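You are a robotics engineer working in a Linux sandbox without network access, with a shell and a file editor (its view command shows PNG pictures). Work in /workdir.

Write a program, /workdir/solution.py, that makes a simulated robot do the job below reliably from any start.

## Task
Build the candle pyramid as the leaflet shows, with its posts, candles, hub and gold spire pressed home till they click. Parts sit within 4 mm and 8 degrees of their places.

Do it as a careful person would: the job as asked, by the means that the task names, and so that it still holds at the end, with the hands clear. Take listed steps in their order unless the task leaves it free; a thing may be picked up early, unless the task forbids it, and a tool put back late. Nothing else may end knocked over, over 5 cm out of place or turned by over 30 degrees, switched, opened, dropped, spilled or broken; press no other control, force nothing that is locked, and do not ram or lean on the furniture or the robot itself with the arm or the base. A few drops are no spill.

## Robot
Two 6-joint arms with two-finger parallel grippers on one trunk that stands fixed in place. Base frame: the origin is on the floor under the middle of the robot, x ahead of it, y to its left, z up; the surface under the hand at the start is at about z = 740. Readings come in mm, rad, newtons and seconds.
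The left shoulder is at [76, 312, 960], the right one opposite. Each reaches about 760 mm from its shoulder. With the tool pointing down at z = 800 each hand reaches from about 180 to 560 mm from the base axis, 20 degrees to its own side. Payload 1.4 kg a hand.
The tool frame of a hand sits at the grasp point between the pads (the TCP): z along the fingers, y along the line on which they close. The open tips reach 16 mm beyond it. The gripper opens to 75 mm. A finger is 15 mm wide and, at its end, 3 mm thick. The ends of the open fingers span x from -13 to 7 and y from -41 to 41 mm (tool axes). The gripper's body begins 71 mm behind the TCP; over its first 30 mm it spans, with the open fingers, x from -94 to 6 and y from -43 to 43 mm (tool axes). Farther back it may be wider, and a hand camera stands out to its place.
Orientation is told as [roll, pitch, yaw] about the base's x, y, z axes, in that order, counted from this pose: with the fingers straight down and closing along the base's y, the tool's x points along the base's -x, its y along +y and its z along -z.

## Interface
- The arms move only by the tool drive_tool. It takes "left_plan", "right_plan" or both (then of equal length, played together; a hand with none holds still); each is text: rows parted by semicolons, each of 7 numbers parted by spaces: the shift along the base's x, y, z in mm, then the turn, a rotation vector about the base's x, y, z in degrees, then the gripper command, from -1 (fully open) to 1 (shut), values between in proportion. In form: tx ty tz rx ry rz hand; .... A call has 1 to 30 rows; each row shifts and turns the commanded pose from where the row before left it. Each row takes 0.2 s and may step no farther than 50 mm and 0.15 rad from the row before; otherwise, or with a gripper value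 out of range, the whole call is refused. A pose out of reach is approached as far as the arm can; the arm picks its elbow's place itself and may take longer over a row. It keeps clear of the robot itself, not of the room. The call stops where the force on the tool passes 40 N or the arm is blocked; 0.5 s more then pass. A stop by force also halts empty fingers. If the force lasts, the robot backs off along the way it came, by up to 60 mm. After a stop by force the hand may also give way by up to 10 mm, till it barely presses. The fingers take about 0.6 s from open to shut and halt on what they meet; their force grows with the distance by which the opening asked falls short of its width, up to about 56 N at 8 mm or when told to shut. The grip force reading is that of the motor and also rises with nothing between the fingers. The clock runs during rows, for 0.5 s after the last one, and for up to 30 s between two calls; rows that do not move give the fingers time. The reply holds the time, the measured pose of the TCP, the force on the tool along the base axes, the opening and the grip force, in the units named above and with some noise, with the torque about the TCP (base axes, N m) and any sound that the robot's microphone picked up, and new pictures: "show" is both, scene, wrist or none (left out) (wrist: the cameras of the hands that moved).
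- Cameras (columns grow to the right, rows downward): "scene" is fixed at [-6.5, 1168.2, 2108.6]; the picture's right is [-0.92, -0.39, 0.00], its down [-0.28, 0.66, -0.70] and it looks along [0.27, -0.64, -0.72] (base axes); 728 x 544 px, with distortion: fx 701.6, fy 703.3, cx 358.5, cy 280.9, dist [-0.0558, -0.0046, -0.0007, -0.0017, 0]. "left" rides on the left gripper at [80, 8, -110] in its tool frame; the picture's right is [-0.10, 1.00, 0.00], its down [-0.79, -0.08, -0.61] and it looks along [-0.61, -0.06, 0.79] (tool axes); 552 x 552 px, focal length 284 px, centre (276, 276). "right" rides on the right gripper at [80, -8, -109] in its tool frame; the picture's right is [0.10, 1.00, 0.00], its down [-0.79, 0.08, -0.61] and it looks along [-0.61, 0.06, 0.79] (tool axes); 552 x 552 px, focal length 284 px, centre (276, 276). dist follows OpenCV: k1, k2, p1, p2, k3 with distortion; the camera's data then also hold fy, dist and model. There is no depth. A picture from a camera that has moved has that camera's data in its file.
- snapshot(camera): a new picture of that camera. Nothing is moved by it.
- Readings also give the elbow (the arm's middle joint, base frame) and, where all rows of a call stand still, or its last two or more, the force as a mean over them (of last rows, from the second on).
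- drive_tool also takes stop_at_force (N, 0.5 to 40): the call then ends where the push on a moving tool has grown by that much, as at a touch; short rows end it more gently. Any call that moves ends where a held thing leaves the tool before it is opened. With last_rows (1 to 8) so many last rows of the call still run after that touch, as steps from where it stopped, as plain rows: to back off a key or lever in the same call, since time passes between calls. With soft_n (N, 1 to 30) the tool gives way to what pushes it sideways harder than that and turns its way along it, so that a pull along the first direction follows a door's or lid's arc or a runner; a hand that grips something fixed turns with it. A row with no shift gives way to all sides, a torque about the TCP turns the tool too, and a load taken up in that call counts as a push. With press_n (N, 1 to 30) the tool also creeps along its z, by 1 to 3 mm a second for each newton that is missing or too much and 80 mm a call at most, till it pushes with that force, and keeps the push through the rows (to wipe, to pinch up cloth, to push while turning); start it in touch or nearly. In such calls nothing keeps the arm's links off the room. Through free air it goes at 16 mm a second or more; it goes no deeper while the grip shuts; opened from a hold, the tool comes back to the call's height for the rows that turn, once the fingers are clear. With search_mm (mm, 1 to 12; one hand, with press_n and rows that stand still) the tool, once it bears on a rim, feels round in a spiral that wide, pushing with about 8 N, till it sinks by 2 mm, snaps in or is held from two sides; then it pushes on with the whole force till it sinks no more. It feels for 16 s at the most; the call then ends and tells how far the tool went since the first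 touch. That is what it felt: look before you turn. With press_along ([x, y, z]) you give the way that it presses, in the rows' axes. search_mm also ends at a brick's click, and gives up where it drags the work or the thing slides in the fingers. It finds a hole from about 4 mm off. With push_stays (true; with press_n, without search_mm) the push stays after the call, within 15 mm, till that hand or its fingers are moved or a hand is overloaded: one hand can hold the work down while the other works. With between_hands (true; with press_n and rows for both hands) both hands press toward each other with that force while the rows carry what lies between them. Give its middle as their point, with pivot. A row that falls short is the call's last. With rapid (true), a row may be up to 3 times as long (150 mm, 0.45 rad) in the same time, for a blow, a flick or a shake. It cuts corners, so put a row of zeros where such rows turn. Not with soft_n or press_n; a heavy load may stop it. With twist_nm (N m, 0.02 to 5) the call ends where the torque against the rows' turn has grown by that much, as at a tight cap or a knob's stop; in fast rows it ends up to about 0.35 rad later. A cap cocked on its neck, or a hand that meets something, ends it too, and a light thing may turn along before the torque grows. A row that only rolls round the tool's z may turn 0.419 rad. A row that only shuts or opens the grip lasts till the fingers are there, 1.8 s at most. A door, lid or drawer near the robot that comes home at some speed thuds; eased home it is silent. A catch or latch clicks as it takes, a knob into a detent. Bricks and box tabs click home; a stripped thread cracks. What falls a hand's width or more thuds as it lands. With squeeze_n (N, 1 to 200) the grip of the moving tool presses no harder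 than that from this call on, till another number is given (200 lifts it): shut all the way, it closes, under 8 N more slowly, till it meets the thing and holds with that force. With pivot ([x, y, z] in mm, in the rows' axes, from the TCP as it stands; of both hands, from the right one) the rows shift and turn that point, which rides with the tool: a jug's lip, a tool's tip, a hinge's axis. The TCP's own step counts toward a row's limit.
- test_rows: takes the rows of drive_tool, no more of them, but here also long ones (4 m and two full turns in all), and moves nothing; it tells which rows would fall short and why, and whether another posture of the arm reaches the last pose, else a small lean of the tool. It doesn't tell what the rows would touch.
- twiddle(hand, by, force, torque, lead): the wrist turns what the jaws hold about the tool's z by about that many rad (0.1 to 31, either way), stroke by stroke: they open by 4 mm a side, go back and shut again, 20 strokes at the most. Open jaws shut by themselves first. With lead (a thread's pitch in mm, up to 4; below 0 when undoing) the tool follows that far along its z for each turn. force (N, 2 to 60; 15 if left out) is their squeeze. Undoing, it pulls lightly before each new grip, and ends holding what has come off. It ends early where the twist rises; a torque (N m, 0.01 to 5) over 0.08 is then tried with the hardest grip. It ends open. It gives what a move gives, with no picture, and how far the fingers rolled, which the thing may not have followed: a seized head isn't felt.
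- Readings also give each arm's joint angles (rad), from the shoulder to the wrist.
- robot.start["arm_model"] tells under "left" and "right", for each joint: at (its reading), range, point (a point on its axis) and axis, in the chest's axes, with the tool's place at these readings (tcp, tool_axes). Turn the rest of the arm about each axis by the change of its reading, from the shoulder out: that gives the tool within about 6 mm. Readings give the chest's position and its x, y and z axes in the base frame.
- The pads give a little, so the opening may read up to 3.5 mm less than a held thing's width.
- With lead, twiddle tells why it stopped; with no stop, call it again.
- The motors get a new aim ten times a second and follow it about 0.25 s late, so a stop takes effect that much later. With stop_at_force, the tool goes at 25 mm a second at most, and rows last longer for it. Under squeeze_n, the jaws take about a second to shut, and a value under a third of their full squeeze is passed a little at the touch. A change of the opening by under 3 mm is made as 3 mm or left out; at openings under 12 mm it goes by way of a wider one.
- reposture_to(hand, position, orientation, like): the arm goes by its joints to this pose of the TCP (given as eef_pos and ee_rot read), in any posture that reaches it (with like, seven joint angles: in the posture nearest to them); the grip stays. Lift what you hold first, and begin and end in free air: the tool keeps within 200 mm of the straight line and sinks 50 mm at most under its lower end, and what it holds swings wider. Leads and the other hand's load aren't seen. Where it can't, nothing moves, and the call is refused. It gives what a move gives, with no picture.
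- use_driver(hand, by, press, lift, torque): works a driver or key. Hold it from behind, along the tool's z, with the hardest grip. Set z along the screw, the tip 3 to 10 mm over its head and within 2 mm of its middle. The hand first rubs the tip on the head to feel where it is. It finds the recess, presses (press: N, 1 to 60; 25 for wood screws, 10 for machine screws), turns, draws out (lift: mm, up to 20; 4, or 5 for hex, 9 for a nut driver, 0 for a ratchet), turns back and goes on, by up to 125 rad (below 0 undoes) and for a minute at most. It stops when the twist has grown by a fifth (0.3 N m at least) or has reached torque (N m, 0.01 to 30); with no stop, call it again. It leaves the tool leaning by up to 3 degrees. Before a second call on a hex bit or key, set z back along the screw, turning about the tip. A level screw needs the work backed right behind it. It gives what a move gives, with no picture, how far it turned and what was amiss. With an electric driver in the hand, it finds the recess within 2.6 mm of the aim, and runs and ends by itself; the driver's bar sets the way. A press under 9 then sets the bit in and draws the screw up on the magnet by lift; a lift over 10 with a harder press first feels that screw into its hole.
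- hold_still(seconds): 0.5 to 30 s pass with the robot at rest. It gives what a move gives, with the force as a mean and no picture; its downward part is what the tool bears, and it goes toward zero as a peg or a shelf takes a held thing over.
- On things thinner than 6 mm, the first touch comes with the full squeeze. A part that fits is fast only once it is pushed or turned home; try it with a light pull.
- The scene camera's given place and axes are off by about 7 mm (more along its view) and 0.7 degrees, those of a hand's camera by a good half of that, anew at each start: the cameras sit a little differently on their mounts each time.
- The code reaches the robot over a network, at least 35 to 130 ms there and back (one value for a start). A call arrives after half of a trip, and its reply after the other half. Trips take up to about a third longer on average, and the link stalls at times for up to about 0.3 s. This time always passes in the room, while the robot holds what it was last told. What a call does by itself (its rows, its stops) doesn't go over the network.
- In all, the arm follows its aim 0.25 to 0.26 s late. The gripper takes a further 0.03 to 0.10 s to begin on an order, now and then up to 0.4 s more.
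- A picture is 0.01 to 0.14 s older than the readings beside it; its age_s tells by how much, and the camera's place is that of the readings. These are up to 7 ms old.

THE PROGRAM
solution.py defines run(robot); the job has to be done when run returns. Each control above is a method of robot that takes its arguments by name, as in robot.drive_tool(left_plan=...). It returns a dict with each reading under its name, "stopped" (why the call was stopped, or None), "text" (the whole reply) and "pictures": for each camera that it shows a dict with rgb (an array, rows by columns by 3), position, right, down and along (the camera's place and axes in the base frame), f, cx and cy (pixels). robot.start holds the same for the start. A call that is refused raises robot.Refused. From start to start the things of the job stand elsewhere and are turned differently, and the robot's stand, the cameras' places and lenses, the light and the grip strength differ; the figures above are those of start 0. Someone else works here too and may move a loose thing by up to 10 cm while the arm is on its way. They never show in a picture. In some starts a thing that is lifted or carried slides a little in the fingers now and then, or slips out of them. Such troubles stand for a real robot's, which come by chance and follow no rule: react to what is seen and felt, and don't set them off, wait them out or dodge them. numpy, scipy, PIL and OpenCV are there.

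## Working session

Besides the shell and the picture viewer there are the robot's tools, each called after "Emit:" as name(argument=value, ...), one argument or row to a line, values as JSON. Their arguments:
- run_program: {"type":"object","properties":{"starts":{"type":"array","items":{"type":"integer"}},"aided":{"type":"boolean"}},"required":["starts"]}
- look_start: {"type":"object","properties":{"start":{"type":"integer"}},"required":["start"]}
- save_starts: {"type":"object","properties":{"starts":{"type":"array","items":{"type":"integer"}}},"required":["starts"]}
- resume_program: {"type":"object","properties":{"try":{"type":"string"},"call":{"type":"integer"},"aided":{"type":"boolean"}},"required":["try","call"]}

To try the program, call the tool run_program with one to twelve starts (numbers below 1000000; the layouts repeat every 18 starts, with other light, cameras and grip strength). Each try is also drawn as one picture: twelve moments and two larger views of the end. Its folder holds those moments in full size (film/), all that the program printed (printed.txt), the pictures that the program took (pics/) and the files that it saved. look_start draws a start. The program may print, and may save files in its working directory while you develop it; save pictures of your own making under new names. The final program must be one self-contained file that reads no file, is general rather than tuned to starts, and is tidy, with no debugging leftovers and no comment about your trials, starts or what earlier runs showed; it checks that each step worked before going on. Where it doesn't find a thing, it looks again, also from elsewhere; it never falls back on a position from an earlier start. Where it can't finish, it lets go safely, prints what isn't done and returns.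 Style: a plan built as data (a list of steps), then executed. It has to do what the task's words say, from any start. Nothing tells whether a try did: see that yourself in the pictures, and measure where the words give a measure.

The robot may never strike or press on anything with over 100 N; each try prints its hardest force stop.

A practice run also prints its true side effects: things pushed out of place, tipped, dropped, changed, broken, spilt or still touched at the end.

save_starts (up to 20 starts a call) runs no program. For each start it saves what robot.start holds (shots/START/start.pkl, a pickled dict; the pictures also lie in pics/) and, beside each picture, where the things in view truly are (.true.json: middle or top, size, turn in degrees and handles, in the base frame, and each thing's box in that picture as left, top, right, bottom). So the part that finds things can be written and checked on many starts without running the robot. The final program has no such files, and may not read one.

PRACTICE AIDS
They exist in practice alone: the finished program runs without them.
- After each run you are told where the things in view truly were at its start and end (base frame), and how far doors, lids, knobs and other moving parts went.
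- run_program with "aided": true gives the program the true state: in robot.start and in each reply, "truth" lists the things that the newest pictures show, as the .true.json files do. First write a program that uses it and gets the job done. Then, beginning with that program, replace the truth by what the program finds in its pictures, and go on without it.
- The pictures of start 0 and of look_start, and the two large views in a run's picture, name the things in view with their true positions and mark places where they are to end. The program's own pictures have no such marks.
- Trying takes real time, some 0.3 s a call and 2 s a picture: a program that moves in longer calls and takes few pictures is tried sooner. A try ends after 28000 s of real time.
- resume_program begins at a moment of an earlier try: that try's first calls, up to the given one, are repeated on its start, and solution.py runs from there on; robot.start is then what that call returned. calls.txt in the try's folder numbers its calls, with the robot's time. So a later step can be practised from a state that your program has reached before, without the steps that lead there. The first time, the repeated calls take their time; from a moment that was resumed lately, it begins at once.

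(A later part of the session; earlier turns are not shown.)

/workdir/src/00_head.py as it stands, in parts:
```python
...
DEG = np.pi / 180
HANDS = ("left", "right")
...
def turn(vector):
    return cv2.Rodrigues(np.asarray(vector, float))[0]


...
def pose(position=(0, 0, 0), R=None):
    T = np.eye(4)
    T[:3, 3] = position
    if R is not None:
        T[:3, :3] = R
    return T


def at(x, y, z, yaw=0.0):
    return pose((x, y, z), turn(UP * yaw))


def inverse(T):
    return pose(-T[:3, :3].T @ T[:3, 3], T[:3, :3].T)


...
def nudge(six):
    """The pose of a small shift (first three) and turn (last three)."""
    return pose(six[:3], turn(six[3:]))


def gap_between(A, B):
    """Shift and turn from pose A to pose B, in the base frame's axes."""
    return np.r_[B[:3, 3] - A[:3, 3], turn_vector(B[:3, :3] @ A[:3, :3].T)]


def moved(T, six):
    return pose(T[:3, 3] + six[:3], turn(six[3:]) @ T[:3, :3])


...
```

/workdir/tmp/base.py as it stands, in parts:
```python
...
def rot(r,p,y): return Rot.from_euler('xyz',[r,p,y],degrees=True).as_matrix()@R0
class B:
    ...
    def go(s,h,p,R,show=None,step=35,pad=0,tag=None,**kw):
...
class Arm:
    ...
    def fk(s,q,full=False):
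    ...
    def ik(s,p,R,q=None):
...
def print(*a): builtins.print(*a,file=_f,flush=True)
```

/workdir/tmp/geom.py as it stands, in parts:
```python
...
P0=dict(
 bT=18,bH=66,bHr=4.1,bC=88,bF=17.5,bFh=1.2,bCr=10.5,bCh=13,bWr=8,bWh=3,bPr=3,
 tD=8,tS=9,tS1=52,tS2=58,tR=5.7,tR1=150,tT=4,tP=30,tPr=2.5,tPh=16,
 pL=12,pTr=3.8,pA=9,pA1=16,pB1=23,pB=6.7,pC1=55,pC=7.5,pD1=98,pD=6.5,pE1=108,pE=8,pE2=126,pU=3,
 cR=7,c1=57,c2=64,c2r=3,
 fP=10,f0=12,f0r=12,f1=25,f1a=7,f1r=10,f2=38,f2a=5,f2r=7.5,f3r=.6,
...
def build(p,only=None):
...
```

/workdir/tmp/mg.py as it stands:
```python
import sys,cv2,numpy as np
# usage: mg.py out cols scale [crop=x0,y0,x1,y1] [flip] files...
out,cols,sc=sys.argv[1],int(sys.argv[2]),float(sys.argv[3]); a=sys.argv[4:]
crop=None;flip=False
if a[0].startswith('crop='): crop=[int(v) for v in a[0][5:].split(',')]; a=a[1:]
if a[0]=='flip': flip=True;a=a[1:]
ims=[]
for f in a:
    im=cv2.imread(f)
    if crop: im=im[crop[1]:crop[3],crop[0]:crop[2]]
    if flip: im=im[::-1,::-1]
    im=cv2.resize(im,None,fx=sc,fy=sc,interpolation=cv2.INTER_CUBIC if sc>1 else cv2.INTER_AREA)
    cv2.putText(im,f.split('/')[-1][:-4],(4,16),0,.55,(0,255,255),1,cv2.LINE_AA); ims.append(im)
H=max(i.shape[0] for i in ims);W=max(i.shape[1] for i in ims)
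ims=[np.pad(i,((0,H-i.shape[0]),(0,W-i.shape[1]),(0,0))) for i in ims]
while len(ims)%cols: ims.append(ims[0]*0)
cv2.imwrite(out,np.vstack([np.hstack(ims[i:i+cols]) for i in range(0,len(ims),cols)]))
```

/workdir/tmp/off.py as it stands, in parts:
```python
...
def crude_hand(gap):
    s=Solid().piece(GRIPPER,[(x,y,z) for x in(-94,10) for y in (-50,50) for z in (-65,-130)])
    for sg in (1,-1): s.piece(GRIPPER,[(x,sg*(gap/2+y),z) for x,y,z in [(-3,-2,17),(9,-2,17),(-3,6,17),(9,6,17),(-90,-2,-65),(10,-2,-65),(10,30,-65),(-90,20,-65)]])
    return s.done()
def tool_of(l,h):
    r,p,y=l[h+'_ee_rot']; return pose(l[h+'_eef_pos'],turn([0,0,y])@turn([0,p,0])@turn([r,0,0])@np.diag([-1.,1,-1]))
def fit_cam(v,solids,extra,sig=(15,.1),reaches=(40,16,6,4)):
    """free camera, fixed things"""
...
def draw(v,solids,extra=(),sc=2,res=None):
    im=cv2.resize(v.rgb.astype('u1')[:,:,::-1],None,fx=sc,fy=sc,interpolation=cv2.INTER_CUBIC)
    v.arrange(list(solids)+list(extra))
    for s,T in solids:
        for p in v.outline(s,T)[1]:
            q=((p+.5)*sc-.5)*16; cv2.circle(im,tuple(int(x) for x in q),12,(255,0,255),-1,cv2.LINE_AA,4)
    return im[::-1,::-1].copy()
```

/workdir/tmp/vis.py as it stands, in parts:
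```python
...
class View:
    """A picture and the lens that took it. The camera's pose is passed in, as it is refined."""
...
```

```bash
cd /workdir; cat > tmp/t4.py <<'E'
exec(open('tmp/off.py').read())
np.set_printoptions(linewidth=200,suppress=True)
L=pickle.load(open(f'runs/005_start15/log.pkl','rb'))
for i in range(2,45):
    l=L[i]; c=pose(*l['cmd']['left']); T=tool_of(l,'left'); e=gap_between(c,T)
    q=np.array(l['left_joint angles'])[[0,1,3,4,5,6]]; q0=np.array(L[i-1]['left_joint angles'])[[0,1,3,4,5,6]]
    print(i,round(l['time']-L[i-1]['time'],2),e[:3].round(1),(e[3:]/DEG).round(1),(q-q0).round(2),l['left_ft_force'],l['stopped'],'reach' in l['text'])
print(L[12]['text'][:700])
E
python tmp/t4.py
```

```text
2 1.6 [-0.5  2.2  0.1] [0.3 0.8 0.3] [ 0. -0.  0.  0.  0.  0.] [1.2, 1.4, 1.4] None False
3 3.8 [1.9 3.8 2.4] [ 0.1 -0.3  0.7] [ 1.29  0.84 -0.32 -0.48  0.19  0.25] [-1.1, 1.0, -0.5] None False
4 2.3 [ 2.9 -1.6 10.1] [-1.1 -1.1 -0.2] [ 0.01  0.36 -0.82  0.57  0.02  0.76] [0.8, -0.3, 0.3] None False
5 2.0 [-1.4  2.  -6. ] [0.3 1.2 0.4] [ 0.01 -0.37  0.65 -0.28  0.01 -0.57] [1.8, -1.3, 0.8] None False
6 2.4 [-0.5 -0.3  4.7] [-0.9 -0.  -0.7] [ 0.19  0.33 -0.37  0.04  0.46  0.85] [-0.7, 1.5, -0.4] None False
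7 2.3 [ -1.4   0.8 -10.7] [1.  0.3 0.1] [-0.12 -0.02 -0.    0.09 -0.33 -0.73] [0.4, 0.1, -0.8] None False
8 2.2 [-0.1  2.2 -6. ] [ 0.7  0.7 -0.5] [ 0.17 -0.19  0.47 -0.31  0.52  0.63] [0.8, -2.1, 0.9] None False
9 1.8 [-3.   2.3 -4.4] [1.  0.6 0.6] [-0.21  0.45 -0.86  0.39 -0.54 -0.14] [2.1, -3.0, 0.5] None False
10 2.4 [ 1.1 -1.4 -6.9] [ 0.4 -0.3  0.3] [-0.1  -0.3   0.53 -0.11 -0.26 -0.98] [1.6, -1.6, 0.1] None False
11 2.2 [-0.8  1.6 -6.5] [ 0.7  0.8 -0.6] [ 0.26 -0.3   0.61 -0.74  0.5   0.68] [0.6, -2.1, -0.8] None False
12 2.0 [-3.6  4.1 -5.6] [1.5 1.  0.1] [-0.19  0.51 -1.18  1.2  -0.28 -0.37] [3.7, -3.2, 0.8] None False
13 1.2 [-1.9  2.   0.1] [0.8 0.  0.1] [-0.    0.05 -0.12  0.05  0.   -0.  ] [1.9, -0.8, 1.6] None False
14 1.1 [ -5.2   6.1 -13.9] [2.2 1.6 0.2] [ 0.    0.09 -0.12  0.06  0.    0.  ] [2.4, -1.4, -0.3] None False
15 1.2 [ 0.2 -0.8  2.8] [-0.4 -1.3  0.2] [-0.01 -0.11  0.18 -0.13 -0.   -0.01] [-3.0, 2.9, -1.7] None False
16 1.2 [-2.5  1.  -0.7] [ 0.4 -0.3  0.1] [-0.01  0.05 -0.12  0.09 -0.   -0.01] [1.0, -1.6, 0.3] None False
17 1.8 [-2.7 -2.5  6.2] [-1.7 -1.  -0.4] [-0.01 -0.51  1.09 -1.    0.01 -0.04] [-3.2, 1.7, 0.4] None False
18 1.4 [-8.7  8.3 -8.5] [ 0.7  1.1 -0.7] [ 0.12 -0.03  0.11 -0.04  0.12  0.32] [-2.1, 2.1, -1.0] None False
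19 2.1 [-0.9  1.7  3.1] [-0.8 -0.1 -0.6] [ 0.17  0.2  -0.53  0.7   0.3   0.69] [-1.0, 1.7, -0.4] None False
20 2.5 [ -5.7   3.1 -15.5] [2.5 2.  0.3] [-0.24  0.34 -0.64  0.29 -0.29 -1.14] [3.4, -3.1, 0.6] None False
21 2.2 [-0.8  1.3  5.9] [-0.5  0.1 -0.4] [ 0.07  0.07 -0.04 -0.19  0.11  0.71] [0.7, -0.8, 1.3] None False
22 2.8 [-0.2  0.   3.6] [-0.1 -0.8  0.1] [-0.24 -0.17  0.23  0.06 -0.58 -1.21] [-0.7, 0.7, -0.4] None False
23 1.6 [ -7.9   5.6 -16.3] [ 1.3  2.5 -0.7] [ 0.06 -0.07  0.2  -0.15  0.16  0.27] [-1.7, 0.4, -0.9] None False
24 1.4 [-1.9  1.9 -6.8] [-0.4  1.1  0.4] [ 0.02  0.01 -0.1   0.09  0.08 -0.13] [1.1, -0.4, 0.1] None False
25 2.7 [-0.7  2.9 -4. ] [ 0.1  0.7 -0.5] [ 0.1   0.04 -0.15  0.07  0.06  1.09] [-0.9, 1.0, 0.2] None False
26 2.0 [ -9.2   8.8 -17.4] [2.2 2.1 0.3] [-0.01 -0.42  0.93 -0.66 -0.02 -0.5 ] [-0.4, -0.3, -1.4] None False
27 1.1 [-2.4  0.3 -6.2] [0.9 0.5 0.1] [-0.01 -0.02  0.02 -0.03 -0.   -0.01] [1.2, -1.5, 0.0] None False
28 1.2 [-0.   4.5 -7. ] [ 1.   0.7 -0.1] [ 0.01 -0.01  0.02 -0.01  0.    0.  ] [2.0, -1.2, 0.3] None False
29 1.2 [-4.   0.5 -5.4] [ 1.   0.7 -0. ] [-0.01  0.    0.   -0.   -0.   -0.01] [1.6, -1.2, 0.8] None False
30 1.2 [-3.5  1.5 -5.8] [1.1 0.8 0.1] [-0.   -0.01  0.05 -0.04  0.    0.  ] [1.3, -1.3, -0.2] None False
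31 1.4 [-2.   0.   3.7] [ 0.2 -0.6  0.3] [-0.07  0.14 -0.36  0.26 -0.21 -0.25] [-0.9, 0.7, -1.0] None False
32 1.8 [-1.9  2.2 -3.5] [ 0.4  1.  -0.6] [ 0.13 -0.11  0.34 -0.29  0.4   0.33] [1.5, -0.6, 0.2] None False
33 2.0 [-6.5  1.1 -6.6] [ 0.9  1.8 -1. ] [ 0.    0.48 -1.03  0.9   0.22  0.49] [3.9, -3.3, 1.0] None False
34 2.6 [-3.2  1.6 -5.6] [1.1 0.7 0.1] [-0.12 -0.54  1.12 -0.97 -0.51 -0.82] [0.6, -0.7, -0.3] None False
35 2.4 [-0.4  1.3  5.6] [-0.9  0.1 -0.6] [ 0.24  0.26 -0.7   0.64  0.38  0.99] [-1.2, 1.8, -1.9] None False
36 1.4 [ -7.8   2.3 -17. ] [ 1.9  2.5 -0.4] [-0.01  0.42 -0.58  0.23  0.22 -0.01] [2.4, -2.9, -0.6] None False
37 2.1 [-4.   0.2  2.8] [-0.6 -0.6  0. ] [-0.03 -0.63  0.97 -0.61 -0.36 -0.56] [-2.0, 2.8, -1.9] None False
38 2.2 [ 1.5 -3.1  2.2] [-1.  -0.2 -0.7] [ 0.16 -0.06  0.24 -0.08  0.48  0.71] [0.3, -0.8, 1.1] None False
39 1.7 [-1.4 -2.3  9.1] [-0.9 -1.1  0. ] [-0.04  0.33 -0.72  0.45 -0.34 -0.06] [0.6, -0.9, 0.3] None False
40 2.0 [-2.3  0.9 -4.1] [0.9 0.9 0.2] [-0.25 -0.41  1.02 -0.9  -0.15 -0.68] [0.6, -1.5, 0.3] None False
41 1.2 [-2.5  0.6 -3.6] [0.8 0.8 0.2] [ 0.   -0.02  0.02 -0.    0.   -0.  ] [1.7, -0.5, -0.2] None False
42 1.2 [-3.   0.9 -4.1] [0.9 1.  0.2] [-0.02 -0.    0.04 -0.03 -0.01 -0.01] [1.0, -1.6, 0.6] None False
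43 1.2 [ 0.4  4.9 -3.1] [ 0.8  1.  -0.2] [ 0.01  0.    0.02 -0.02  0.    0.  ] [0.9, -0.6, -0.4] None False
44 1.2 [-1.2  4.6 -7.3] [ 0.6  0.9 -0.6] [ 0.01 -0.    0.    0.    0.    0.01] [0.4, -1.1, 0.2] None False
time: 26.6
left_eef_pos: [421.1, -17.7, 917.0]
left_ee_rot: [-0.011, -0.16, -0.845]
left_ft_force: [3.7, -3.2, 0.8]
left_mean force: [1.23, -1.29, 0.73]
left_moment: [0.04, 0.06, 0.02]
left_finger_gap: 75.0
left_gripper_force: 0.1
left_joint angles: [0.723, 0.986, 0.0, 0.602, 1.395, 1.541, -0.12]
left_elbow: [240.0, 141.1, 1105.9]
right_eef_pos: [297.3, -419.7, 1039.3]
right_ee_rot: [-0.007, -0.595, 0.012]
right_ft_force: [0.7, -0.5, 0.5]
right_mean force: [-0.13, -0.07, 0.19]
right_moment: [0.01, 0.02, -0.01]
right_finger_gap: 75.0
right_gripper_force: 0.0
right_joint angles: [-0.585, -0.332, 0.0, 1.916, 1.042, 1.257, -0.511]
right_elbow: [5.1, -264.1, 1210.0]
left joints allow a turn about
```

```bash
cd /workdir; cp solution.py tmp/old_gather.py; cat tmp/base.py > solution.py; cat >> solution.py <<'E'

def run(robot):
    b=B(robot); h='left'
    b.go(h,[300,420,1040],rot(0,-35,0)); b.go(h,[430,150,1000],rot(0,-20,-45))
    for p,R,step in (([424.7,-21.8,922.6],rot(0,-10,-48),35),([430,150,1000],rot(0,-20,-45),35),([424.7,-21.8,922.6],rot(0,-10,-48),18),([424.7,-26.8,928.6],rot(0,-10,-48),18),([470,-60,930],rot(0,-40,-45),18)):
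        b.go(h,p,R,step=step)
        for k in range(8):
            b.last=robot.drive_tool(left_plan='0 0 0 0 0 0 -1') if k>3 else robot.snapshot(camera='left')
            print('   ',b.last.get('time'),(np.array(b.last[h+'_eef_pos'])-p).round(1) if h+'_eef_pos' in b.last else list(b.last),b.last.get(h+'_ft_force'))
    print(b.last['text'])
E
```

```text
(no output)
```

Emit:
run_program(
  starts=[15],
  aided=true,
)

```text
start 15: the program ran to its end; ended at 31 s after 47 calls; force stops 0; side effects: none; picture: runs/007_start15/film.png
truly, at the start (base frame, mm): pyramid base middle [490.0, -85.0, 772.0], turned -92.0 degrees; turntable middle [613.0, 101.0, 821.0], turned -72.0 degrees; little fir middle [472.0, 218.0, 767.0], turned -84.0 degrees; little fir middle [365.0, 246.0, 767.0], turned -98.0 degrees; little toadstool middle [352.0, 118.0, 760.0], turned -106.0 degrees; crown plate middle [569.0, -303.0, 745.0], turned -84.0 degrees; fan vane middle [357.0, -278.0, 766.0], turned 4.0 degrees; fan vane middle [359.0, -324.0, 766.0], turned 4.0 degrees; fan vane middle [362.0, -370.0, 766.0], turned 4.0 degrees; fan vane middle [365.0, -416.0, 766.0], turned 4.0 degrees; fan vane middle [368.0, -462.0, 766.0], turned 4.0 degrees; fan vane middle [371.0, -508.0, 766.0], turned 4.0 degrees; turned post middle [615.0, 370.0, 821.0], turned -103.0 degrees; red candle middle [557.0, 384.0, 781.0], turned -103.0 degrees; turned post middle [603.0, 316.0, 821.0], turned -103.0 degrees; red candle middle [544.0, 330.0, 781.0], turned -103.0 degrees
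truly, at the end (base frame, mm): pyramid base middle [490.0, -85.0, 772.0], turned -92.0 degrees; turntable middle [613.0, 101.0, 821.0], turned -72.0 degrees; little fir middle [472.0, 218.0, 767.0], turned -84.0 degrees; little toadstool middle [352.0, 118.0, 760.0], turned -106.0 degrees; crown plate middle [569.0, -303.0, 745.0], turned -84.0 degrees; fan vane middle [357.0, -278.0, 766.0], turned 4.0 degrees; fan vane middle [359.0, -324.0, 766.0], turned 4.0 degrees; fan vane middle [362.0, -370.0, 766.0], turned 4.0 degrees; fan vane middle [365.0, -416.0, 766.0], turned 4.0 degrees; fan vane middle [368.0, -462.0, 766.0], turned 4.0 degrees; fan vane middle [371.0, -508.0, 766.0], turned 4.0 degrees; turned post middle [615.0, 370.0, 821.0], turned -103.0 degrees; red candle middle [557.0, 384.0, 781.0], turned -103.0 degrees; turned post middle [603.0, 316.0, 821.0], turned -103.0 degrees; red candle middle [544.0, 330.0, 781.0], turned -103.0 degrees; turned post middle [590.0, 263.0, 821.0], turned -103.0 degrees
```

```bash
cd /workdir; cat runs/007*/out.txt | cut -c1-260
```

```text
left [ 300  420 1040] err [-0.3  2.9  0.9] [0.8 0.7 0.1] None [0.5, 1.0, -0.4] 2.26 
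left [ 430  150 1000] err [-1.7  0.6  2.5] [-0.4 -0.2  0.2] None [-2.6, 1.1, -1.8] 3.07 
left [424.7 -21.8 922.6] err [-1.6  4.8 -1.5] [ 0.2  0.9 -0.2] None [-2.5, 2.1, -0.7] 2.56 
    None ['stopped', 'text', 'taken', 'truth', 'pictures'] None
    None ['stopped', 'text', 'taken', 'truth', 'pictures'] None
    None ['stopped', 'text', 'taken', 'truth', 'pictures'] None
    None ['stopped', 'text', 'taken', 'truth', 'pictures'] None
    6.9 [-1.3  4.1 -3.3] [3.0, -2.5, 1.3]
    7.7 [-2.   4.9 -4.8] [2.8, -1.6, 0.3]
    8.5 [-2.1  4.9 -4.8] [2.4, -1.9, 0.5]
    9.3 [-2.1  4.9 -4.9] [3.5, -1.8, 2.0]
left [ 430  150 1000] err [ -2.2   2.1 -10.8] [1.  1.3 0.3] None [-2.7, 1.1, -1.5] 2.99 
    None ['stopped', 'text', 'taken', 'truth', 'pictures'] None
    None ['stopped', 'text', 'taken', 'truth', 'pictures'] None
    None ['stopped', 'text', 'taken', 'truth', 'pictures'] None
    None ['stopped', 'text', 'taken', 'truth', 'pictures'] None
    12.3 [ -4.3   2.6 -12.6] [-1.1, 0.2, -1.7]
    13.1 [ -4.2   2.6 -12.4] [-0.9, -0.6, -1.4]
    13.9 [ -4.1   2.5 -12.3] [-0.1, 1.2, -1.3]
    14.7 [ -4.    2.5 -12.1] [-0.9, -0.1, -1.3]
left [424.7 -21.8 922.6] err [-2.8  3.4  0. ] [ 0.3  0.8 -0.1] None [1.9, -1.6, 0.4] 3.64 
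    None ['stopped', 'text', 'taken', 'truth', 'pictures'] None
    None ['stopped', 'text', 'taken', 'truth', 'pictures'] None
    None ['stopped', 'text', 'taken', 'truth', 'pictures'] None
    None ['stopped', 'text', 'taken', 'truth', 'pictures'] None
    18.5 [-3.3  3.8 -5.3] [3.0, -1.8, 0.6]
    19.3 [-3.3  3.8 -5.3] [2.5, -2.7, 1.7]
    20.1 [-3.3  3.8 -5.3] [2.5, -1.4, 1.4]
    20.9 [-3.4  3.8 -5.3] [3.3, -2.1, 1.0]
left [424.7 -26.8 928.6] err [-3.7  4.2 -3.2] [ 0.5  1.2 -0.1] None [1.4, -1.6, 0.6] 1.42 
    None ['stopped', 'text', 'taken', 'truth', 'pictures'] None
    None ['stopped', 'text', 'taken', 'truth', 'pictures'] None
    None ['stopped', 'text', 'taken', 'truth', 'pictures'] None
    None ['stopped', 'text', 'taken', 'truth', 'pictures'] None
    22.8 [ -3.4   4.  -10.6] [1.1, -1.4, -0.6]
    23.6 [ -4.1   4.3 -11.6] [1.2, -1.6, -0.6]
    24.4 [ -4.4   4.5 -12.1] [1.9, -1.2, 0.3]
    25.2 [ -4.4   4.5 -12.1] [1.8, -1.6, -0.3]
left [470 -60 930] err [-1.9 -1.2 12.7] [-1.5 -2.5 -0.2] stopped in row 5 (left hand): the arm was blocked; the commanded pose is now the measured one [-2.8, 2.2, -0.3] 2.75 
    None ['stopped', 'text', 'taken', 'truth', 'pictures'] None
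    None ['stopped', 'text', 'taken', 'truth', 'pictures'] None
    None ['stopped', 'text', 'taken', 'truth', 'pictures'] None
    None ['stopped', 'text', 'taken', 'truth', 'pictures'] None
    28.4 [-3.9  0.5  5.2] [-2.5, 3.0, -0.3]
    29.1 [-4.   0.6  5.1] [-2.6, 2.1, -1.5]
    29.9 [-4.1  0.7  4.9] [-2.9, 2.1, 0.3]
    30.7 [-2.6 -0.6  7.9] [-2.2, 2.5, -0.7]
time: 30.7
left_eef_pos: [467.4, -60.6, 937.9]
left_ee_rot: [0.016, -0.728, -0.802]
left_ft_force: [-2.2, 2.5, -0.7]
left_mean force: [-2.77, 2.42, -0.84]
left_moment: [-0.02, -0.04, 0.0]
left_finger_gap: 75.0
left_gripper_force: 0.1
left_joint angles: [0.717, 0.59, 0.0, 1.351, 0.473, 1.531, -0.061]
left_elbow: [186.0, 190.0, 1179.0]
right_eef_pos: [272.0, -447.2, 958.8]
right_ee_rot: [-0.004, 0.017, -0.003]
right_ft_force: [0.8, 0.8, 0.0]
right_mean force: [-0.15, -0.06, 0.36]
right_moment: [-0.01, 0.01, 0.03]
right_finger_gap: 75.0
right_gripper_force: 0.2
right_joint angles: [-0.515, 0.105, 0.0, 1.803, 1.248, 1.583, -0.513]
right_elbow: [100.7, -323.1, 1222.9]
left joints allow a turn about the tool's z of: [1.92, -2.094]
chest position: [0.1, -0.0, 960.0]
chest axes: [[1.0, 0.0, 0.0], [0.0, 1.0, 0.0], [0.0, 0.0, 1.0]]
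stops so far: 1
```

```bash
cd /workdir; ls runs/007_start15/pics | head -8; cat runs/007_start15/pics/$(ls runs/007_start15/pics | grep json | grep -v true | sed -n 5p); cat > tmp/t5.py <<'E'
exec(open('tmp/off.py').read())
import glob
np.set_printoptions(linewidth=200,suppress=True)
S=build(P0); H=crude_hand(75); B=at(490,-85,740,-2*DEG)
C=pickle.load(open('tmp/cams.pkl','rb')); L=pickle.load(open(f'runs/005_start15/log.pkl','rb'))
corr=inverse(View(L[16]['pictures']['left']).pose)@C['005_start15',16][1]
for i in (9,12,13,14,16,33,24,26,27): 
    e=gap_between(View(L[i]['pictures']['left']).pose,C['005_start15',i][1]); print(i,e[:3].round(1),(e[3:]/DEG).round(1),C['005_start15',i][2])
for f in sorted(glob.glob('runs/007_start15/pics/*left.png'))[1:]:
    p=json.load(open(f[:-3]+'json')); p['rgb']=cv2.imread(f)[:,:,::-1]
    v=View(p); T0=v.pose.copy(); v.pose=T0@corr
    r=fit_cam(v,[(S['base'],B)],[])
    if r is None: continue
    e=gap_between(T0,v.pose); print(f[-14:],T0[:3,3].round(1),v.pose[:3,3].round(1),e[:3].round(1),(e[3:]/DEG).round(1),r['w'].mean().round(2))
E
python tmp/t5.py
```

```text
000_left.json
000_left.png
000_right.json
000_right.png
000_scene.json
000_scene.png
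005_left.json
005_left.png
{"position": [365.8, 61.2, 1013.9], "right": [0.8065, 0.5912, 0.002], "down": [0.4082, -0.5593, 0.7215], "along": [0.4277, -0.5811, -0.6924], "f": 283.8, "cx": 276.0, "cy": 276.0, "age_s": 0.115}9 [-12.3 -19.7  10.1] [-6.8 -4.7  4.4] 0.6977502620100932
12 [-19.1 -12.2   1.7] [-6.7 -6.4  4.7] 0.7273057478069735
13 [-22.   -8.8  -2.2] [-6.4 -5.9  4.7] 0.7255363876056471
14 [-22.7  -7.4   3.7] [-7.6 -7.4  4.7] 0.7301113715659449
16 [-28.8  -1.8 -12.4] [-4.3 -3.7  4.7] 0.7249046163255907
33 [-15.1 -20.    3.5] [-8.1 -7.   4.4] 0.6991016426415112
24 [-23.9   1.2  -8.5] [-3.6 -2.8  4.9] 0.753763861404159
26 [-29.2  -0.6 -14.2] [-2.3 -0.5  4.2] 0.7208111515486966
27 [-21.6  -8.7  -5.7] [-4.2 -2.1  4. ] 0.7332238321438334
s/005_left.png [ 366.    61.3 1014.8] [ 347.6   52.1 1018.4] [-18.4  -9.2   3.6] [-6.7 -6.3  4.7] 0.73
s/006_left.png [ 365.8   61.2 1013.9] [ 347.7   51.9 1018.6] [-18.1  -9.3   4.7] [-7.  -6.6  4.8] 0.73
s/007_left.png [ 366.    61.5 1014. ] [ 347.4   51.9 1018.4] [-18.6  -9.6   4.4] [-7.2 -6.8  4.9] 0.73
s/008_left.png [ 366.    61.6 1015.3] [ 347.5   52.1 1018.3] [-18.5  -9.5   3. ] [-7.1 -6.6  4.9] 0.73
s/015_left.png [ 356.5  235.8 1068. ] [ 325.7  236.2 1045.3] [-30.8   0.4 -22.7] [-1.6  0.   4.4] 0.74
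s/016_left.png [ 356.   236.1 1067.1] [ 327.9  235.4 1048.5] [-28.1  -0.7 -18.6] [-2.1 -0.9  4.4] 0.71
s/017_left.png [ 354.8  235.9 1066.1] [ 328.1  234.9 1049.7] [-26.7  -1.  -16.4] [-2.4 -1.6  4.6] 0.72
s/018_left.png [ 353.9  235.9 1065.3] [ 327.9  234.5 1049.9] [-26.   -1.4 -15.4] [-2.4 -1.9  4.7] 0.71
s/025_left.png [ 364.9   59.7 1015.6] [ 346.    50.9 1017.5] [-18.9  -8.8   1.9] [-6.7 -6.   4.9] 0.73
s/026_left.png [ 364.9   59.8 1014.8] [ 345.9   51.  1017.4] [-19.   -8.8   2.6] [-6.9 -6.3  4.9] 0.74
s/027_left.png [ 364.8   59.8 1014.9] [ 345.6   50.8 1016.9] [-19.2  -9.    2. ] [-6.9 -6.3  4.9] 0.73
s/028_left.png [ 365.2   59.6 1014.5] [ 345.7   50.8 1014.9] [-19.5  -8.8   0.4] [-6.6 -6.   4.9] 0.73
s/034_left.png [ 365.    55.1 1017.9] [ 343.5   48.2 1018.9] [-21.5  -6.9   1. ] [-6.5 -5.9  5. ] 0.73
s/035_left.png [ 364.7   55.3 1016. ] [ 343.2   47.9 1017.5] [-21.5  -7.4   1.5] [-6.8 -6.4  4.9] 0.73
s/036_left.png [ 364.8   55.  1014.3] [ 343.6   48.  1016. ] [-21.2  -7.    1.7] [-7.1 -6.6  4.9] 0.73
s/037_left.png [ 364.8   55.1 1012.5] [ 343.3   48.2 1015.1] [-21.5  -6.9   2.6] [-7.3 -6.9  4.9] 0.73
s/044_left.png [381.   38.8 967.1] [354.2  32.  937.4] [-26.8  -6.8 -29.7] [-9.5 -5.5  3.9] 0.1
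s/045_left.png [381.3  38.8 966.3] [350.6  27.8 944.4] [-30.7 -11.  -21.9] [-8.4 -4.   6.2] 0.09
s/046_left.png [381.   37.4 965.7] [352.3  35.7 937.8] [-28.7  -1.7 -27.9] [-10.   -4.9   3.3] 0.1
s/047_left.png [382.   36.5 965. ] [357.8  32.5 945.7] [-24.2  -4.  -19.3] [-7.4 -2.9  3. ] 0.08
```

```bash
cd /workdir; cat > tmp/t6.py <<'E'
exec(open('tmp/off.py').read())
import sys; sys.path.insert(0,'tmp'); from kin import Arm
np.set_printoptions(linewidth=200,suppress=True)
S=build(P0); H=crude_hand(75); B=at(490,-85,740,-2*DEG)
C=pickle.load(open('tmp/cams.pkl','rb')); L=pickle.load(open(f'runs/005_start15/log.pkl','rb'))
a=Arm(L[0]['arm_model']['left']); ims=[]
print(a.fk(np.array([0,0,np.pi/2,0,np.pi/2,0]),True)[3].round(1),a.fk(np.array([0,0,np.pi/2,0,np.pi/2,0]))[0].round(1),a.rng)
for i in range(3,45):
    v=View(L[i]['pictures']['left']); T0=v.pose.copy(); best=None
    for j in (11,14,16,26,13):
        v.pose=T0@inverse(View(L[j]['pictures']['left']).pose)@C['005_start15',j][1]
        r=fit_cam(v,[(S['base'],B)],[])
        if r is not None and (best is None or r['w'].mean()>best[0]): best=(r['w'].mean(),v.pose.copy())
    v.pose=best[1]
    q=np.array(L[i]['left_joint angles'])[[0,1,3,4,5,6]]; M=inverse(tool_of(L[i],'left'))@T0
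    Tt=v.pose@inverse(M); qt=a.ik(Tt[:3,3],Tt[:3,:3],q)[0]
    e=gap_between(tool_of(L[i],'left'),Tt)
    print(i,round(best[0],2),q.round(2),((qt-q)*1e3).round(),e[:3].round(1),(e[3:]/DEG).round(1))
    if i in(14,16): ims.append(draw(v,[(S['base'],B)],sc=1))
cv2.imwrite('tmp/a.png',np.hstack(ims))
E
python tmp/t6.py
```

```text
[[  60.   300.   919.1]
 [  80.   299.9  960. ]
 [  80.   300.  1224. ]
 [ 325.   300.  1284. ]
 [ 399.   300.  1323.5]
 [ 434.3  300.  1284. ]] [ 565.3  300.  1239.9] [[-2.58309  3.01942]
 [-1.53589  2.05949]
 [ 0.03491  3.05433]
 [-1.53589  1.53589]
 [ 0.03491  3.10669]
 [-2.05949  2.05949]]
3 0.75 [ 0.7   0.52  1.59  0.55  1.45 -0.25] [  20.  -83.  136. -139.   18.   98.] [-10.2  -4.2   4.7] [-4.3 -2.1  4.3]
4 0.7 [0.71 0.88 0.76 1.12 1.46 0.51] [  23. -152.  280. -211.   18.  106.] [-11.4  -7.5   3.5] [-4.  -2.3  4.6]
5 0.75 [ 0.72  0.51  1.42  0.84  1.47 -0.06] [  24.  -97.  154. -146.   16.  105.] [-11.4  -6.2   2.1] [-4.3 -2.3  4.5]
6 0.71 [0.91 0.84 1.04 0.88 1.93 0.79] [  36.  -87.  164. -143.   24.  116.] [-13.2 -12.    1.9] [-5.6 -2.7  4.2]
7 0.71 [0.79 0.81 1.04 0.97 1.6  0.05] [  31. -111.  204. -175.   20.  106.] [-13.7  -8.8   0.4] [-4.3 -2.6  4.4]
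8 0.73 [0.97 0.62 1.51 0.65 2.12 0.69] [  42.  -52.   98. -100.   26.  125.] [-13.8 -12.6   0.2] [-6.2 -3.   3.9]
9 0.71 [0.76 1.07 0.65 1.04 1.58 0.55] [  27. -168.  261. -234.   20.  106.] [ -3.1 -19.6  24.6] [-6.8 -4.8  4.4]
10 0.73 [ 0.65  0.78  1.18  0.93  1.32 -0.43] [  19. -106.  189. -175.   15.   99.] [-10.5  -5.4   0.7] [-3.1 -2.5  4.4]
11 0.69 [0.91 0.47 1.79 0.19 1.82 0.25] [  36.  -58.  106. -121.   32.  101.] [-14.4  -7.9   5.8] [-5.9 -1.5  3.3]
12 0.73 [ 0.72  0.99  0.6   1.4   1.54 -0.12] [  24. -206.  312. -268.   14.  106.] [ -2.9 -16.9  18.3] [-6.7 -6.4  4.7]
13 0.73 [ 0.72  1.04  0.49  1.44  1.54 -0.12] [  23. -260.  432. -329.   13.  104.] [ -6.6 -12.9  13.8] [-6.4 -5.9  4.7]
14 0.73 [ 0.72  1.13  0.37  1.5   1.54 -0.12] [  23. -341.  555. -403.   12.  104.] [ -4.9 -13.7  22.8] [-7.7 -7.4  4.7]
15 0.71 [ 0.71  1.02  0.54  1.37  1.54 -0.13] [  24. -244.  499. -316.   12.  104.] [-22.5   1.6 -12.8] [-2.8 -2.   4.7]
16 0.73 [ 0.7   1.07  0.42  1.46  1.54 -0.14] [  22. -299.  565. -370.   10.  102.] [-16.7  -3.1  -2.2] [-4.2 -3.7  4.7]
17 0.1 [ 0.69  0.56  1.51  0.47  1.54 -0.18] [ 57. -48. 148. -77.  43. 100.] [-34.9  -2.7 -19.6] [0.1 1.8 2.9]
18 0.3 [0.81 0.54 1.62 0.43 1.66 0.14] [ 59.  10.  68.  27.  69. 134.] [-34.8   5.7 -26.8] [3.6 3.5 5.2]
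19 0.77 [0.98 0.74 1.09 1.13 1.96 0.83] [  41.  -77.  142. -126.   16.  127.] [-14.1 -14.1  -1.6] [-5.6 -3.   4.5]
20 0.74 [ 0.75  1.09  0.45  1.43  1.67 -0.31] [  24. -277.  416. -336.    9.  104.] [ -1.4 -18.3  29.2] [-8.9 -7.9  4.5]
21 0.68 [0.82 1.16 0.4  1.24 1.78 0.4 ] [  27. -270.  536. -339.   17.  106.] [-18.   -3.1  -2. ] [-4.9 -2.7  4.4]
22 0.75 [ 0.57  1.    0.64  1.3   1.2  -0.81] [  11. -205.  387. -277.    9.   97.] [-12.7  -0.3  -0.9] [-2.6 -2.4  4.4]
23 0.73 [ 0.63  0.92  0.84  1.15  1.36 -0.54] [   9. -151.  281. -217.    9.   95.] [-10.6  -1.2  -0.4] [-3.1 -2.6  4.6]
24 0.76 [ 0.64  0.94  0.74  1.23  1.44 -0.66] [  11. -169.  315. -236.    7.   99.] [-10.7  -1.5  -0.4] [-3.6 -2.8  4.9]
25 0.69 [0.74 0.97 0.59 1.31 1.5  0.43] [  25. -208.  392. -268.   17.  106.] [-14.5  -5.6  -0.7] [-3.7 -2.6  4.7]
26 0.7 [ 0.74  0.56  1.52  0.64  1.47 -0.07] [  27.  -84.  184. -141.   23.  102.] [-21.8   2.3  -9.8] [-2.3 -0.6  4.2]
27 0.74 [ 0.73  0.54  1.54  0.61  1.47 -0.08] [  28.  -83.  137. -139.   23.  101.] [-12.6  -7.5   4.2] [-4.2 -2.1  4. ]
28 0.73 [ 0.74  0.53  1.56  0.6   1.47 -0.08] [  22.  -80.  135. -138.   22.   99.] [-10.5  -5.7   3.7] [-4.1 -2.1  4.3]
29 0.73 [ 0.72  0.53  1.56  0.6   1.47 -0.09] [  28.  -83.  135. -138.   22.  101.] [-12.3  -7.3   4.1] [-4.1 -2.1  4. ]
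30 0.72 [ 0.72  0.52  1.61  0.56  1.47 -0.09] [  29.  -81.  132. -136.   21.  100.] [-12.1  -7.2   3.9] [-4.1 -2.2  4. ]
31 0.72 [ 0.65  0.67  1.24  0.82  1.26 -0.33] [  19. -106.  182. -169.   15.   95.] [-11.6  -4.4   3.4] [-3.5 -1.9  4.1]
32 0.72 [0.78 0.56 1.58 0.52 1.66 0.  ] [  27.  -76.  131. -135.   19.  102.] [-11.7  -7.1   3.5] [-5.  -2.3  4.1]
33 0.7 [0.78 1.04 0.55 1.43 1.87 0.49] [  34. -198.  294. -247.   10.  113.] [ -4.  -22.7  19.6] [-8.1 -6.9  4.4]
34 0.76 [ 0.66  0.5   1.67  0.46  1.36 -0.33] [  23.  -81.  129. -134.   20.   99.] [-11.4  -5.1   5.5] [-3.9 -1.8  3.9]
35 0.74 [0.89 0.75 0.97 1.1  1.74 0.66] [  39. -103.  186. -156.   23.  117.] [-14.1 -12.2   1.2] [-4.9 -2.5  4.5]
36 0.71 [0.88 1.18 0.39 1.33 1.96 0.65] [  36. -221.  323. -268.   19.  117.] [ -3.1 -29.   33. ] [-10.1  -6.7   4.1]
37 0.73 [0.85 0.54 1.36 0.72 1.6  0.1 ] [  37.  -88.  185. -146.   32.  107.] [-21.2  -2.4  -8.9] [-3.4 -0.8  3.9]
38 0.78 [1.01 0.48 1.6  0.65 2.08 0.81] [ 49. -50.  88. -91.  30. 130.] [-15.2 -13.5   1.9] [-6.4 -2.4  3.8]
39 0.73 [0.97 0.82 0.88 1.09 1.74 0.76] [  45. -101.  187. -159.   29.  118.] [-16.7 -14.3   1.8] [-5.1 -2.   4.3]
40 0.71 [0.72 0.4  1.9  0.19 1.58 0.08] [  32.  -69.  113. -125.   28.  100.] [-13.1  -7.6   7.1] [-5.1 -2.   3.5]
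41 0.72 [0.72 0.39 1.92 0.19 1.58 0.08] [  33.  -72.  114. -127.   29.  101.] [-13.2  -7.6   7. ] [-5.1 -2.   3.6]
42 0.72 [0.7  0.38 1.95 0.16 1.57 0.07] [  33.  -70.  114. -126.   29.   99.] [-13.1  -7.3   7.3] [-5.  -2.1  3.5]
43 0.71 [0.71 0.38 1.97 0.14 1.58 0.07] [  26.  -69.  111. -124.   24.   98.] [-11.4  -5.7   7.1] [-5.  -2.   3.8]
44 0.71 [0.72 0.38 1.97 0.14 1.58 0.08] [  28.  -69.  111. -125.   27.   99.] [-11.8  -6.1   7.1] [-5.1 -1.9  3.7]
```

View /workdir/tmp/a.png

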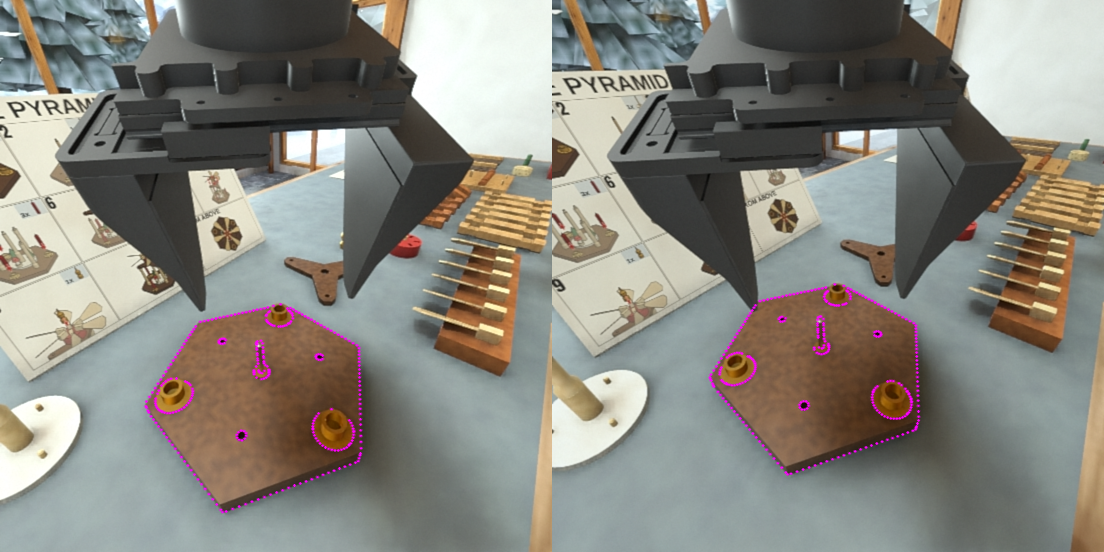

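```bash
cd /workdir; cat > tmp/t7.py <<'E'
exec(open('tmp/off.py').read())
import sys; sys.path.insert(0,'tmp'); from kin import Arm
np.set_printoptions(linewidth=220,suppress=True)
C=pickle.load(open('tmp/cams.pkl','rb'))
from scipy.optimize import least_squares
D=[]
for run in ('005_start1','005_start15','005_start11'):
  L=pickle.load(open(f'runs/{run}/log.pkl','rb'))
  for h in HANDS:
    a=Arm(L[0]['arm_model'][h]); I=[i for (r,i),c in C.items() if r==run and c[0]==h]
    if run[-2:]=='15' and h=='left': I=[i for i in I if i not in (9,12,13,14,33,26,37,16,21,20,36,15)]
    M=[inverse(tool_of(L[i],h))@View(L[i]['pictures'][h]).pose for i in I]
    dm=np.array([gap_between(M[0],m) for m in M]); M0=moved(M[0],dm.mean(0))
    rows=[]
    for i in I:
        q=np.array(L[i][h+'_joint angles'])[[0,1,3,4,5,6]]; q0=np.array(L[i-1][h+'_joint angles'])[[0,1,3,4,5,6]]
        rows.append((q,q-q0,a.fk(q,True)[2],View(L[i]['pictures'][h]).pose@inverse(M0),C[run,i][1]))
    D.append((run,h,M0,rows))
def design(mode,q,dq,J,T):
    Z=np.zeros((3,3)); I=np.eye(3); R=T[:3,:3]; R1=turn([0,0,q[0]]); p=T[:3,3]
    cols=[];sig=[]
    def add(M,s): cols.append(M); sig.extend([s]*M.shape[1])
    if 'J' in mode: add(J,.04)
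    if 'j' in mode: add(J,.008)
    if 'w' in mode: add(J[:,3:]*np.r_[0,0,0,1,1,1][:,None],.05)
    if 'W' in mode: add(J*np.r_[0,0,0,1,1,1][:,None],.05)
    if 'b' in mode: add(np.vstack([I,Z]),5)
    if 'B' in mode: add(np.vstack([Z,I]),.05)
    if 'a' in mode: add(np.vstack([R1,Z]),5)
    if 'A' in mode: add(np.vstack([Z,R1]),.05)
    if 'T' in mode: add(np.vstack([Z,R]),.05)
    if 'l' in mode: add(J*np.clip(dq/.02,-1,1),.002)
    if 's' in mode:
        r=np.hypot(p[0]-60,abs(p[1])*0+p[1]-300*np.sign(q[0]*0+SIDE)); add(np.array([[0,0,(r-500)/200,0,0,0]]).T,5)
    return np.hstack(cols),np.array(sig)
for mode in ('J','Jl','jw','jW','jT','jA','jB','wb','wa','jwb','jwl','jwbl','jwals','jwTl','jWTABabls'):
  out=[]
  for run,h,M0,rows in D:
    SIDE=1 if h=='left' else -1
    Ds=[design(mode,*r[:4]) for r in rows]; sig=np.r_[Ds[0][1],[4]*3,[.008]*3]
    def res(x):
        x=x*sig; o=[]
        for (q,dq,J,T,Tt),(A,_) in zip(rows,Ds):
            Tc=moved(T,A@x[:-6])@M0@nudge(x[-6:]); c=inverse(Tc)@[470,-60,760,1]
            o.append(np.r_[(Tt@c-Tc@c)[:3],gap_between(Tc,Tt)[3:]*200])
        return np.r_[np.ravel(o),x/sig]
    x=least_squares(res,np.zeros(len(sig)),loss='soft_l1').x; r=res(x)[:6*len(rows)].reshape(-1,6)
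    out.append('%.2f/%.2f'%(np.sqrt((r[:,:3]**2).mean()),np.sqrt((r[:,3:]**2).mean())))
    if mode in('jwl',): print('     ',(x*sig)[:15].__mul__(1e3).round(),(x*sig)[-6:-3].round(1),((x*sig)[-3:]/DEG).round(1))
  print(mode.ljust(10),*out)
E
time python tmp/t7.py
```

```text
J          1.46/0.82 1.03/0.57 3.02/0.79 1.46/0.68 1.04/0.48 1.32/0.82
Jl         1.25/0.80 0.71/0.52 2.71/0.86 1.14/0.60 0.73/0.47 1.17/0.82
jw         1.46/0.80 1.00/0.55 2.13/0.58 1.29/0.62 1.03/0.48 1.13/0.70
jW         1.32/0.72 1.00/0.54 2.08/0.45 1.28/0.57 1.03/0.47 1.09/0.70
jT         1.47/0.81 1.03/0.57 2.93/0.94 1.45/0.71 1.03/0.48 1.29/0.85
jA         1.27/0.62 1.00/0.53 2.71/0.87 1.29/0.54 1.03/0.48 1.09/0.67
jB         1.32/0.61 1.02/0.55 2.32/0.60 1.35/0.61 1.03/0.47 1.09/0.64
wb         1.80/0.74 1.45/0.61 2.31/0.53 1.70/0.65 1.09/0.50 1.38/0.72
wa         2.24/0.74 1.33/0.60 2.27/0.57 1.55/0.64 1.10/0.50 1.39/0.71
jwb        1.19/0.71 0.72/0.54 0.87/0.45 0.81/0.57 0.94/0.47 0.75/0.69
      [-25.  15.  -3.  31. -20.  -1.  -6.  -9.  -5.  -3.  -1.   0.   0.  -3.  -1.] [-1.2 -3.3  1. ] [0.1 0.1 0.2]
      [-15.   3.   7.   8. -19.   0.  17.  -4.  12.  -3.  -1.   1.  -0.  -2.  -1.] [ 2.  -3.1 -8.9] [ 0.2 -0.1 -0.2]
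      [ 12.  28. -25.  -1. -18.   1. -83.  16.  87.  -3.   0.  -0.   0.  -1.  -1.] [ -6.7   3.4 -11.9] [-0.1  0.5  0.3]
      [  4.   6.  10.   5.  43.  -0.  28. -11.  13.  -3.  -2.  -0.  -0.  -2.  -1.] [-0.8  2.8 -1.8] [-0.7  0.1  0.1]
      [  5.  13.  -5.  -0.  23.  -1.   6.  11. -35.  -3.  -1.   0.  -0.  -1.  -1.] [ 1.9 -5.5  1.8] [-0.1 -0.2 -0.2]
      [ 10.  11.  -6.  -6.  16.   1. -33.  16.  45.  -2.   0.   0.  -0.  -1.  -1.] [ 1.5 -2.2 -8.3] [-0.5 -0.2 -0.1]
jwl        1.24/0.79 0.68/0.50 1.94/0.54 1.02/0.53 0.72/0.46 0.98/0.67
jwbl       0.96/0.68 0.42/0.49 0.65/0.40 0.50/0.48 0.64/0.45 0.51/0.64
jwals      1.06/0.70 0.58/0.49 0.81/0.40 0.67/0.48 0.63/0.45 0.51/0.64
jwTl       1.24/0.79 0.68/0.50 1.94/0.54 1.02/0.53 0.72/0.46 0.98/0.67
jWTABabls  0.95/0.55 0.39/0.45 0.67/0.29 0.45/0.41 0.62/0.43 0.42/0.55
real	0m41.640s
user	0m47.771s
sys	0m0.392s
```

```bash
cd /workdir
python - <<'E'
import pickle
for r in ('005_start2','005_start6','005_start8'):
    L=pickle.load(open(f'runs/{r}/log.pkl','rb'))
    print(r,[(i,list(l['pictures']),l['left_finger_gap'],l['right_finger_gap']) for i,l in enumerate(L) if l.get('tag')=='hand'])
E
ls tmp/005_start2; cd tmp/006_start6; python ../mg.py ../a.png 2 1.5 crop=0,200,552,552 flip 98l.png 100l.png 103l.png 103r.png
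```

```text
005_start2 [(30, ['left'], 75.0, 75.0), (32, ['left'], 75.0, 0.0), (34, ['left'], 0.0, 0.0)]
005_start6 [(30, ['left'], 75.0, 75.0), (32, ['left'], 75.0, 0.0), (34, ['left'], 0.0, 0.0)]
005_start8 [(30, ['left'], 75.0, 75.0), (32, ['left'], 75.0, 0.0), (34, ['left'], 0.0, 0.0)]
11r.png
14r.png
17r.png
20r.png
23r.png
26r.png
30l.png
32l.png
34l.png
5l.png
8r.png
```

View /workdir/tmp/a.png

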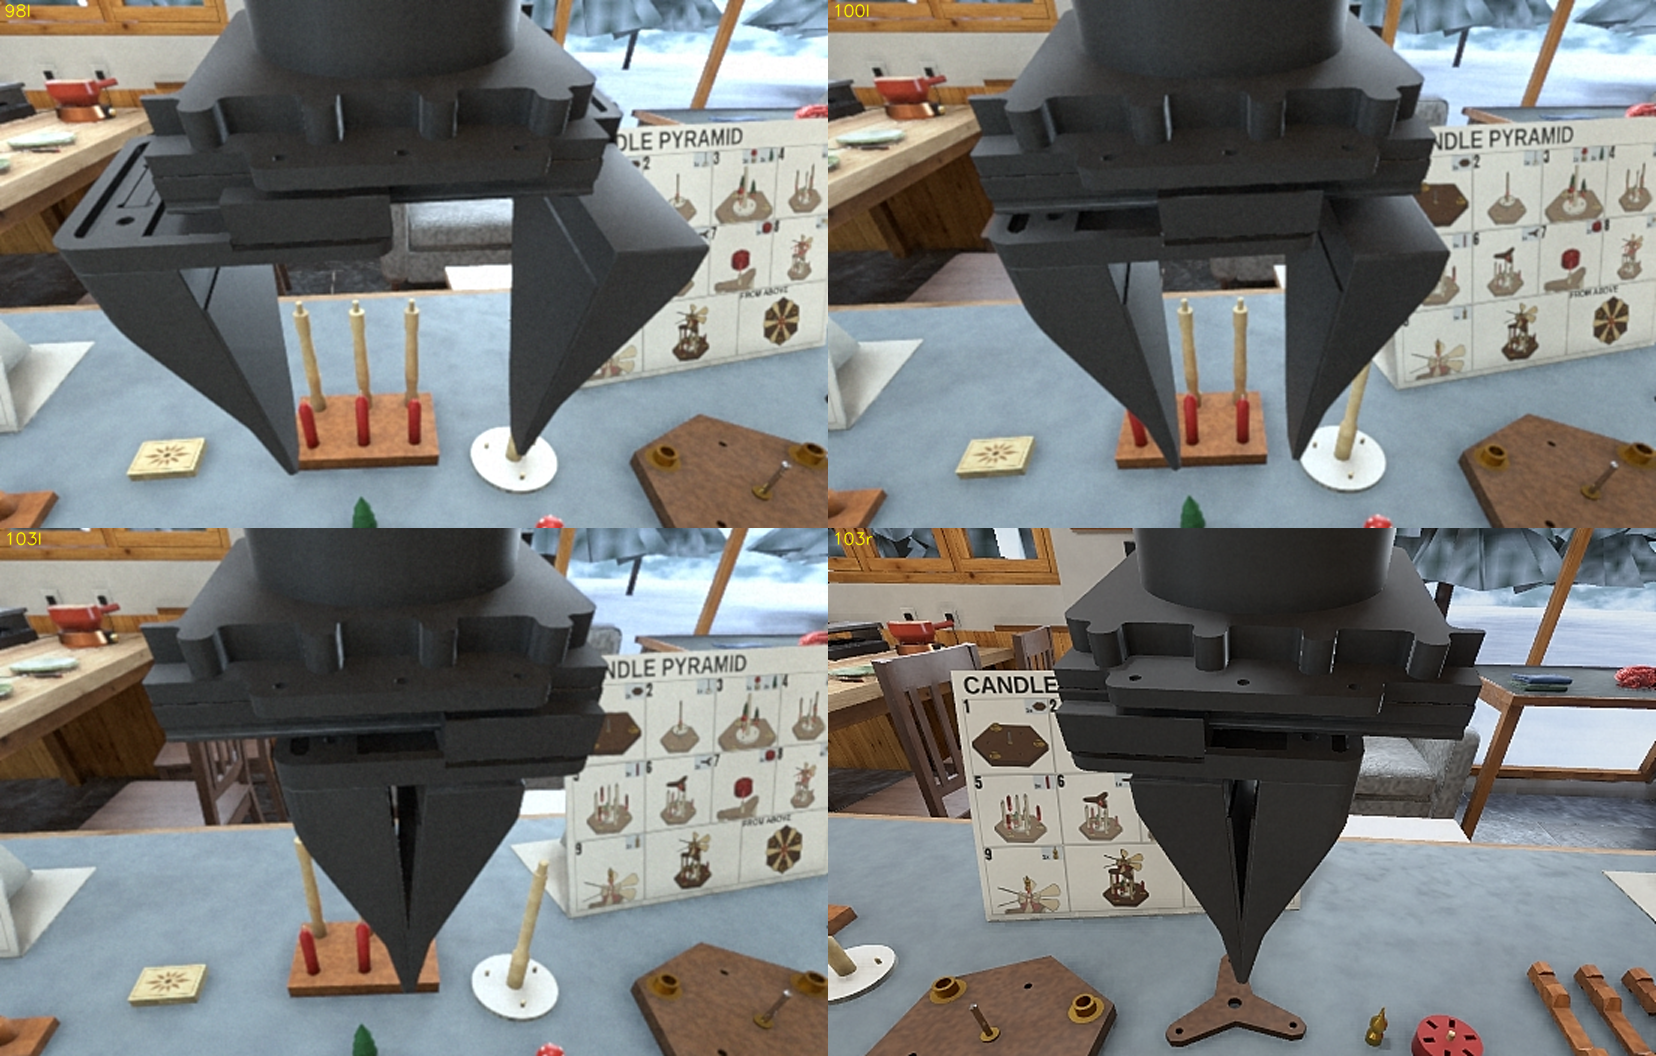

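```bash
cd /workdir/tmp; python mg.py a.png 3 1.0 flip 005_start2/30l.png 005_start2/32l.png 005_start2/34l.png 005_start8/30l.png 005_start8/32l.png 005_start8/34l.png
```

```text
(no output)
```

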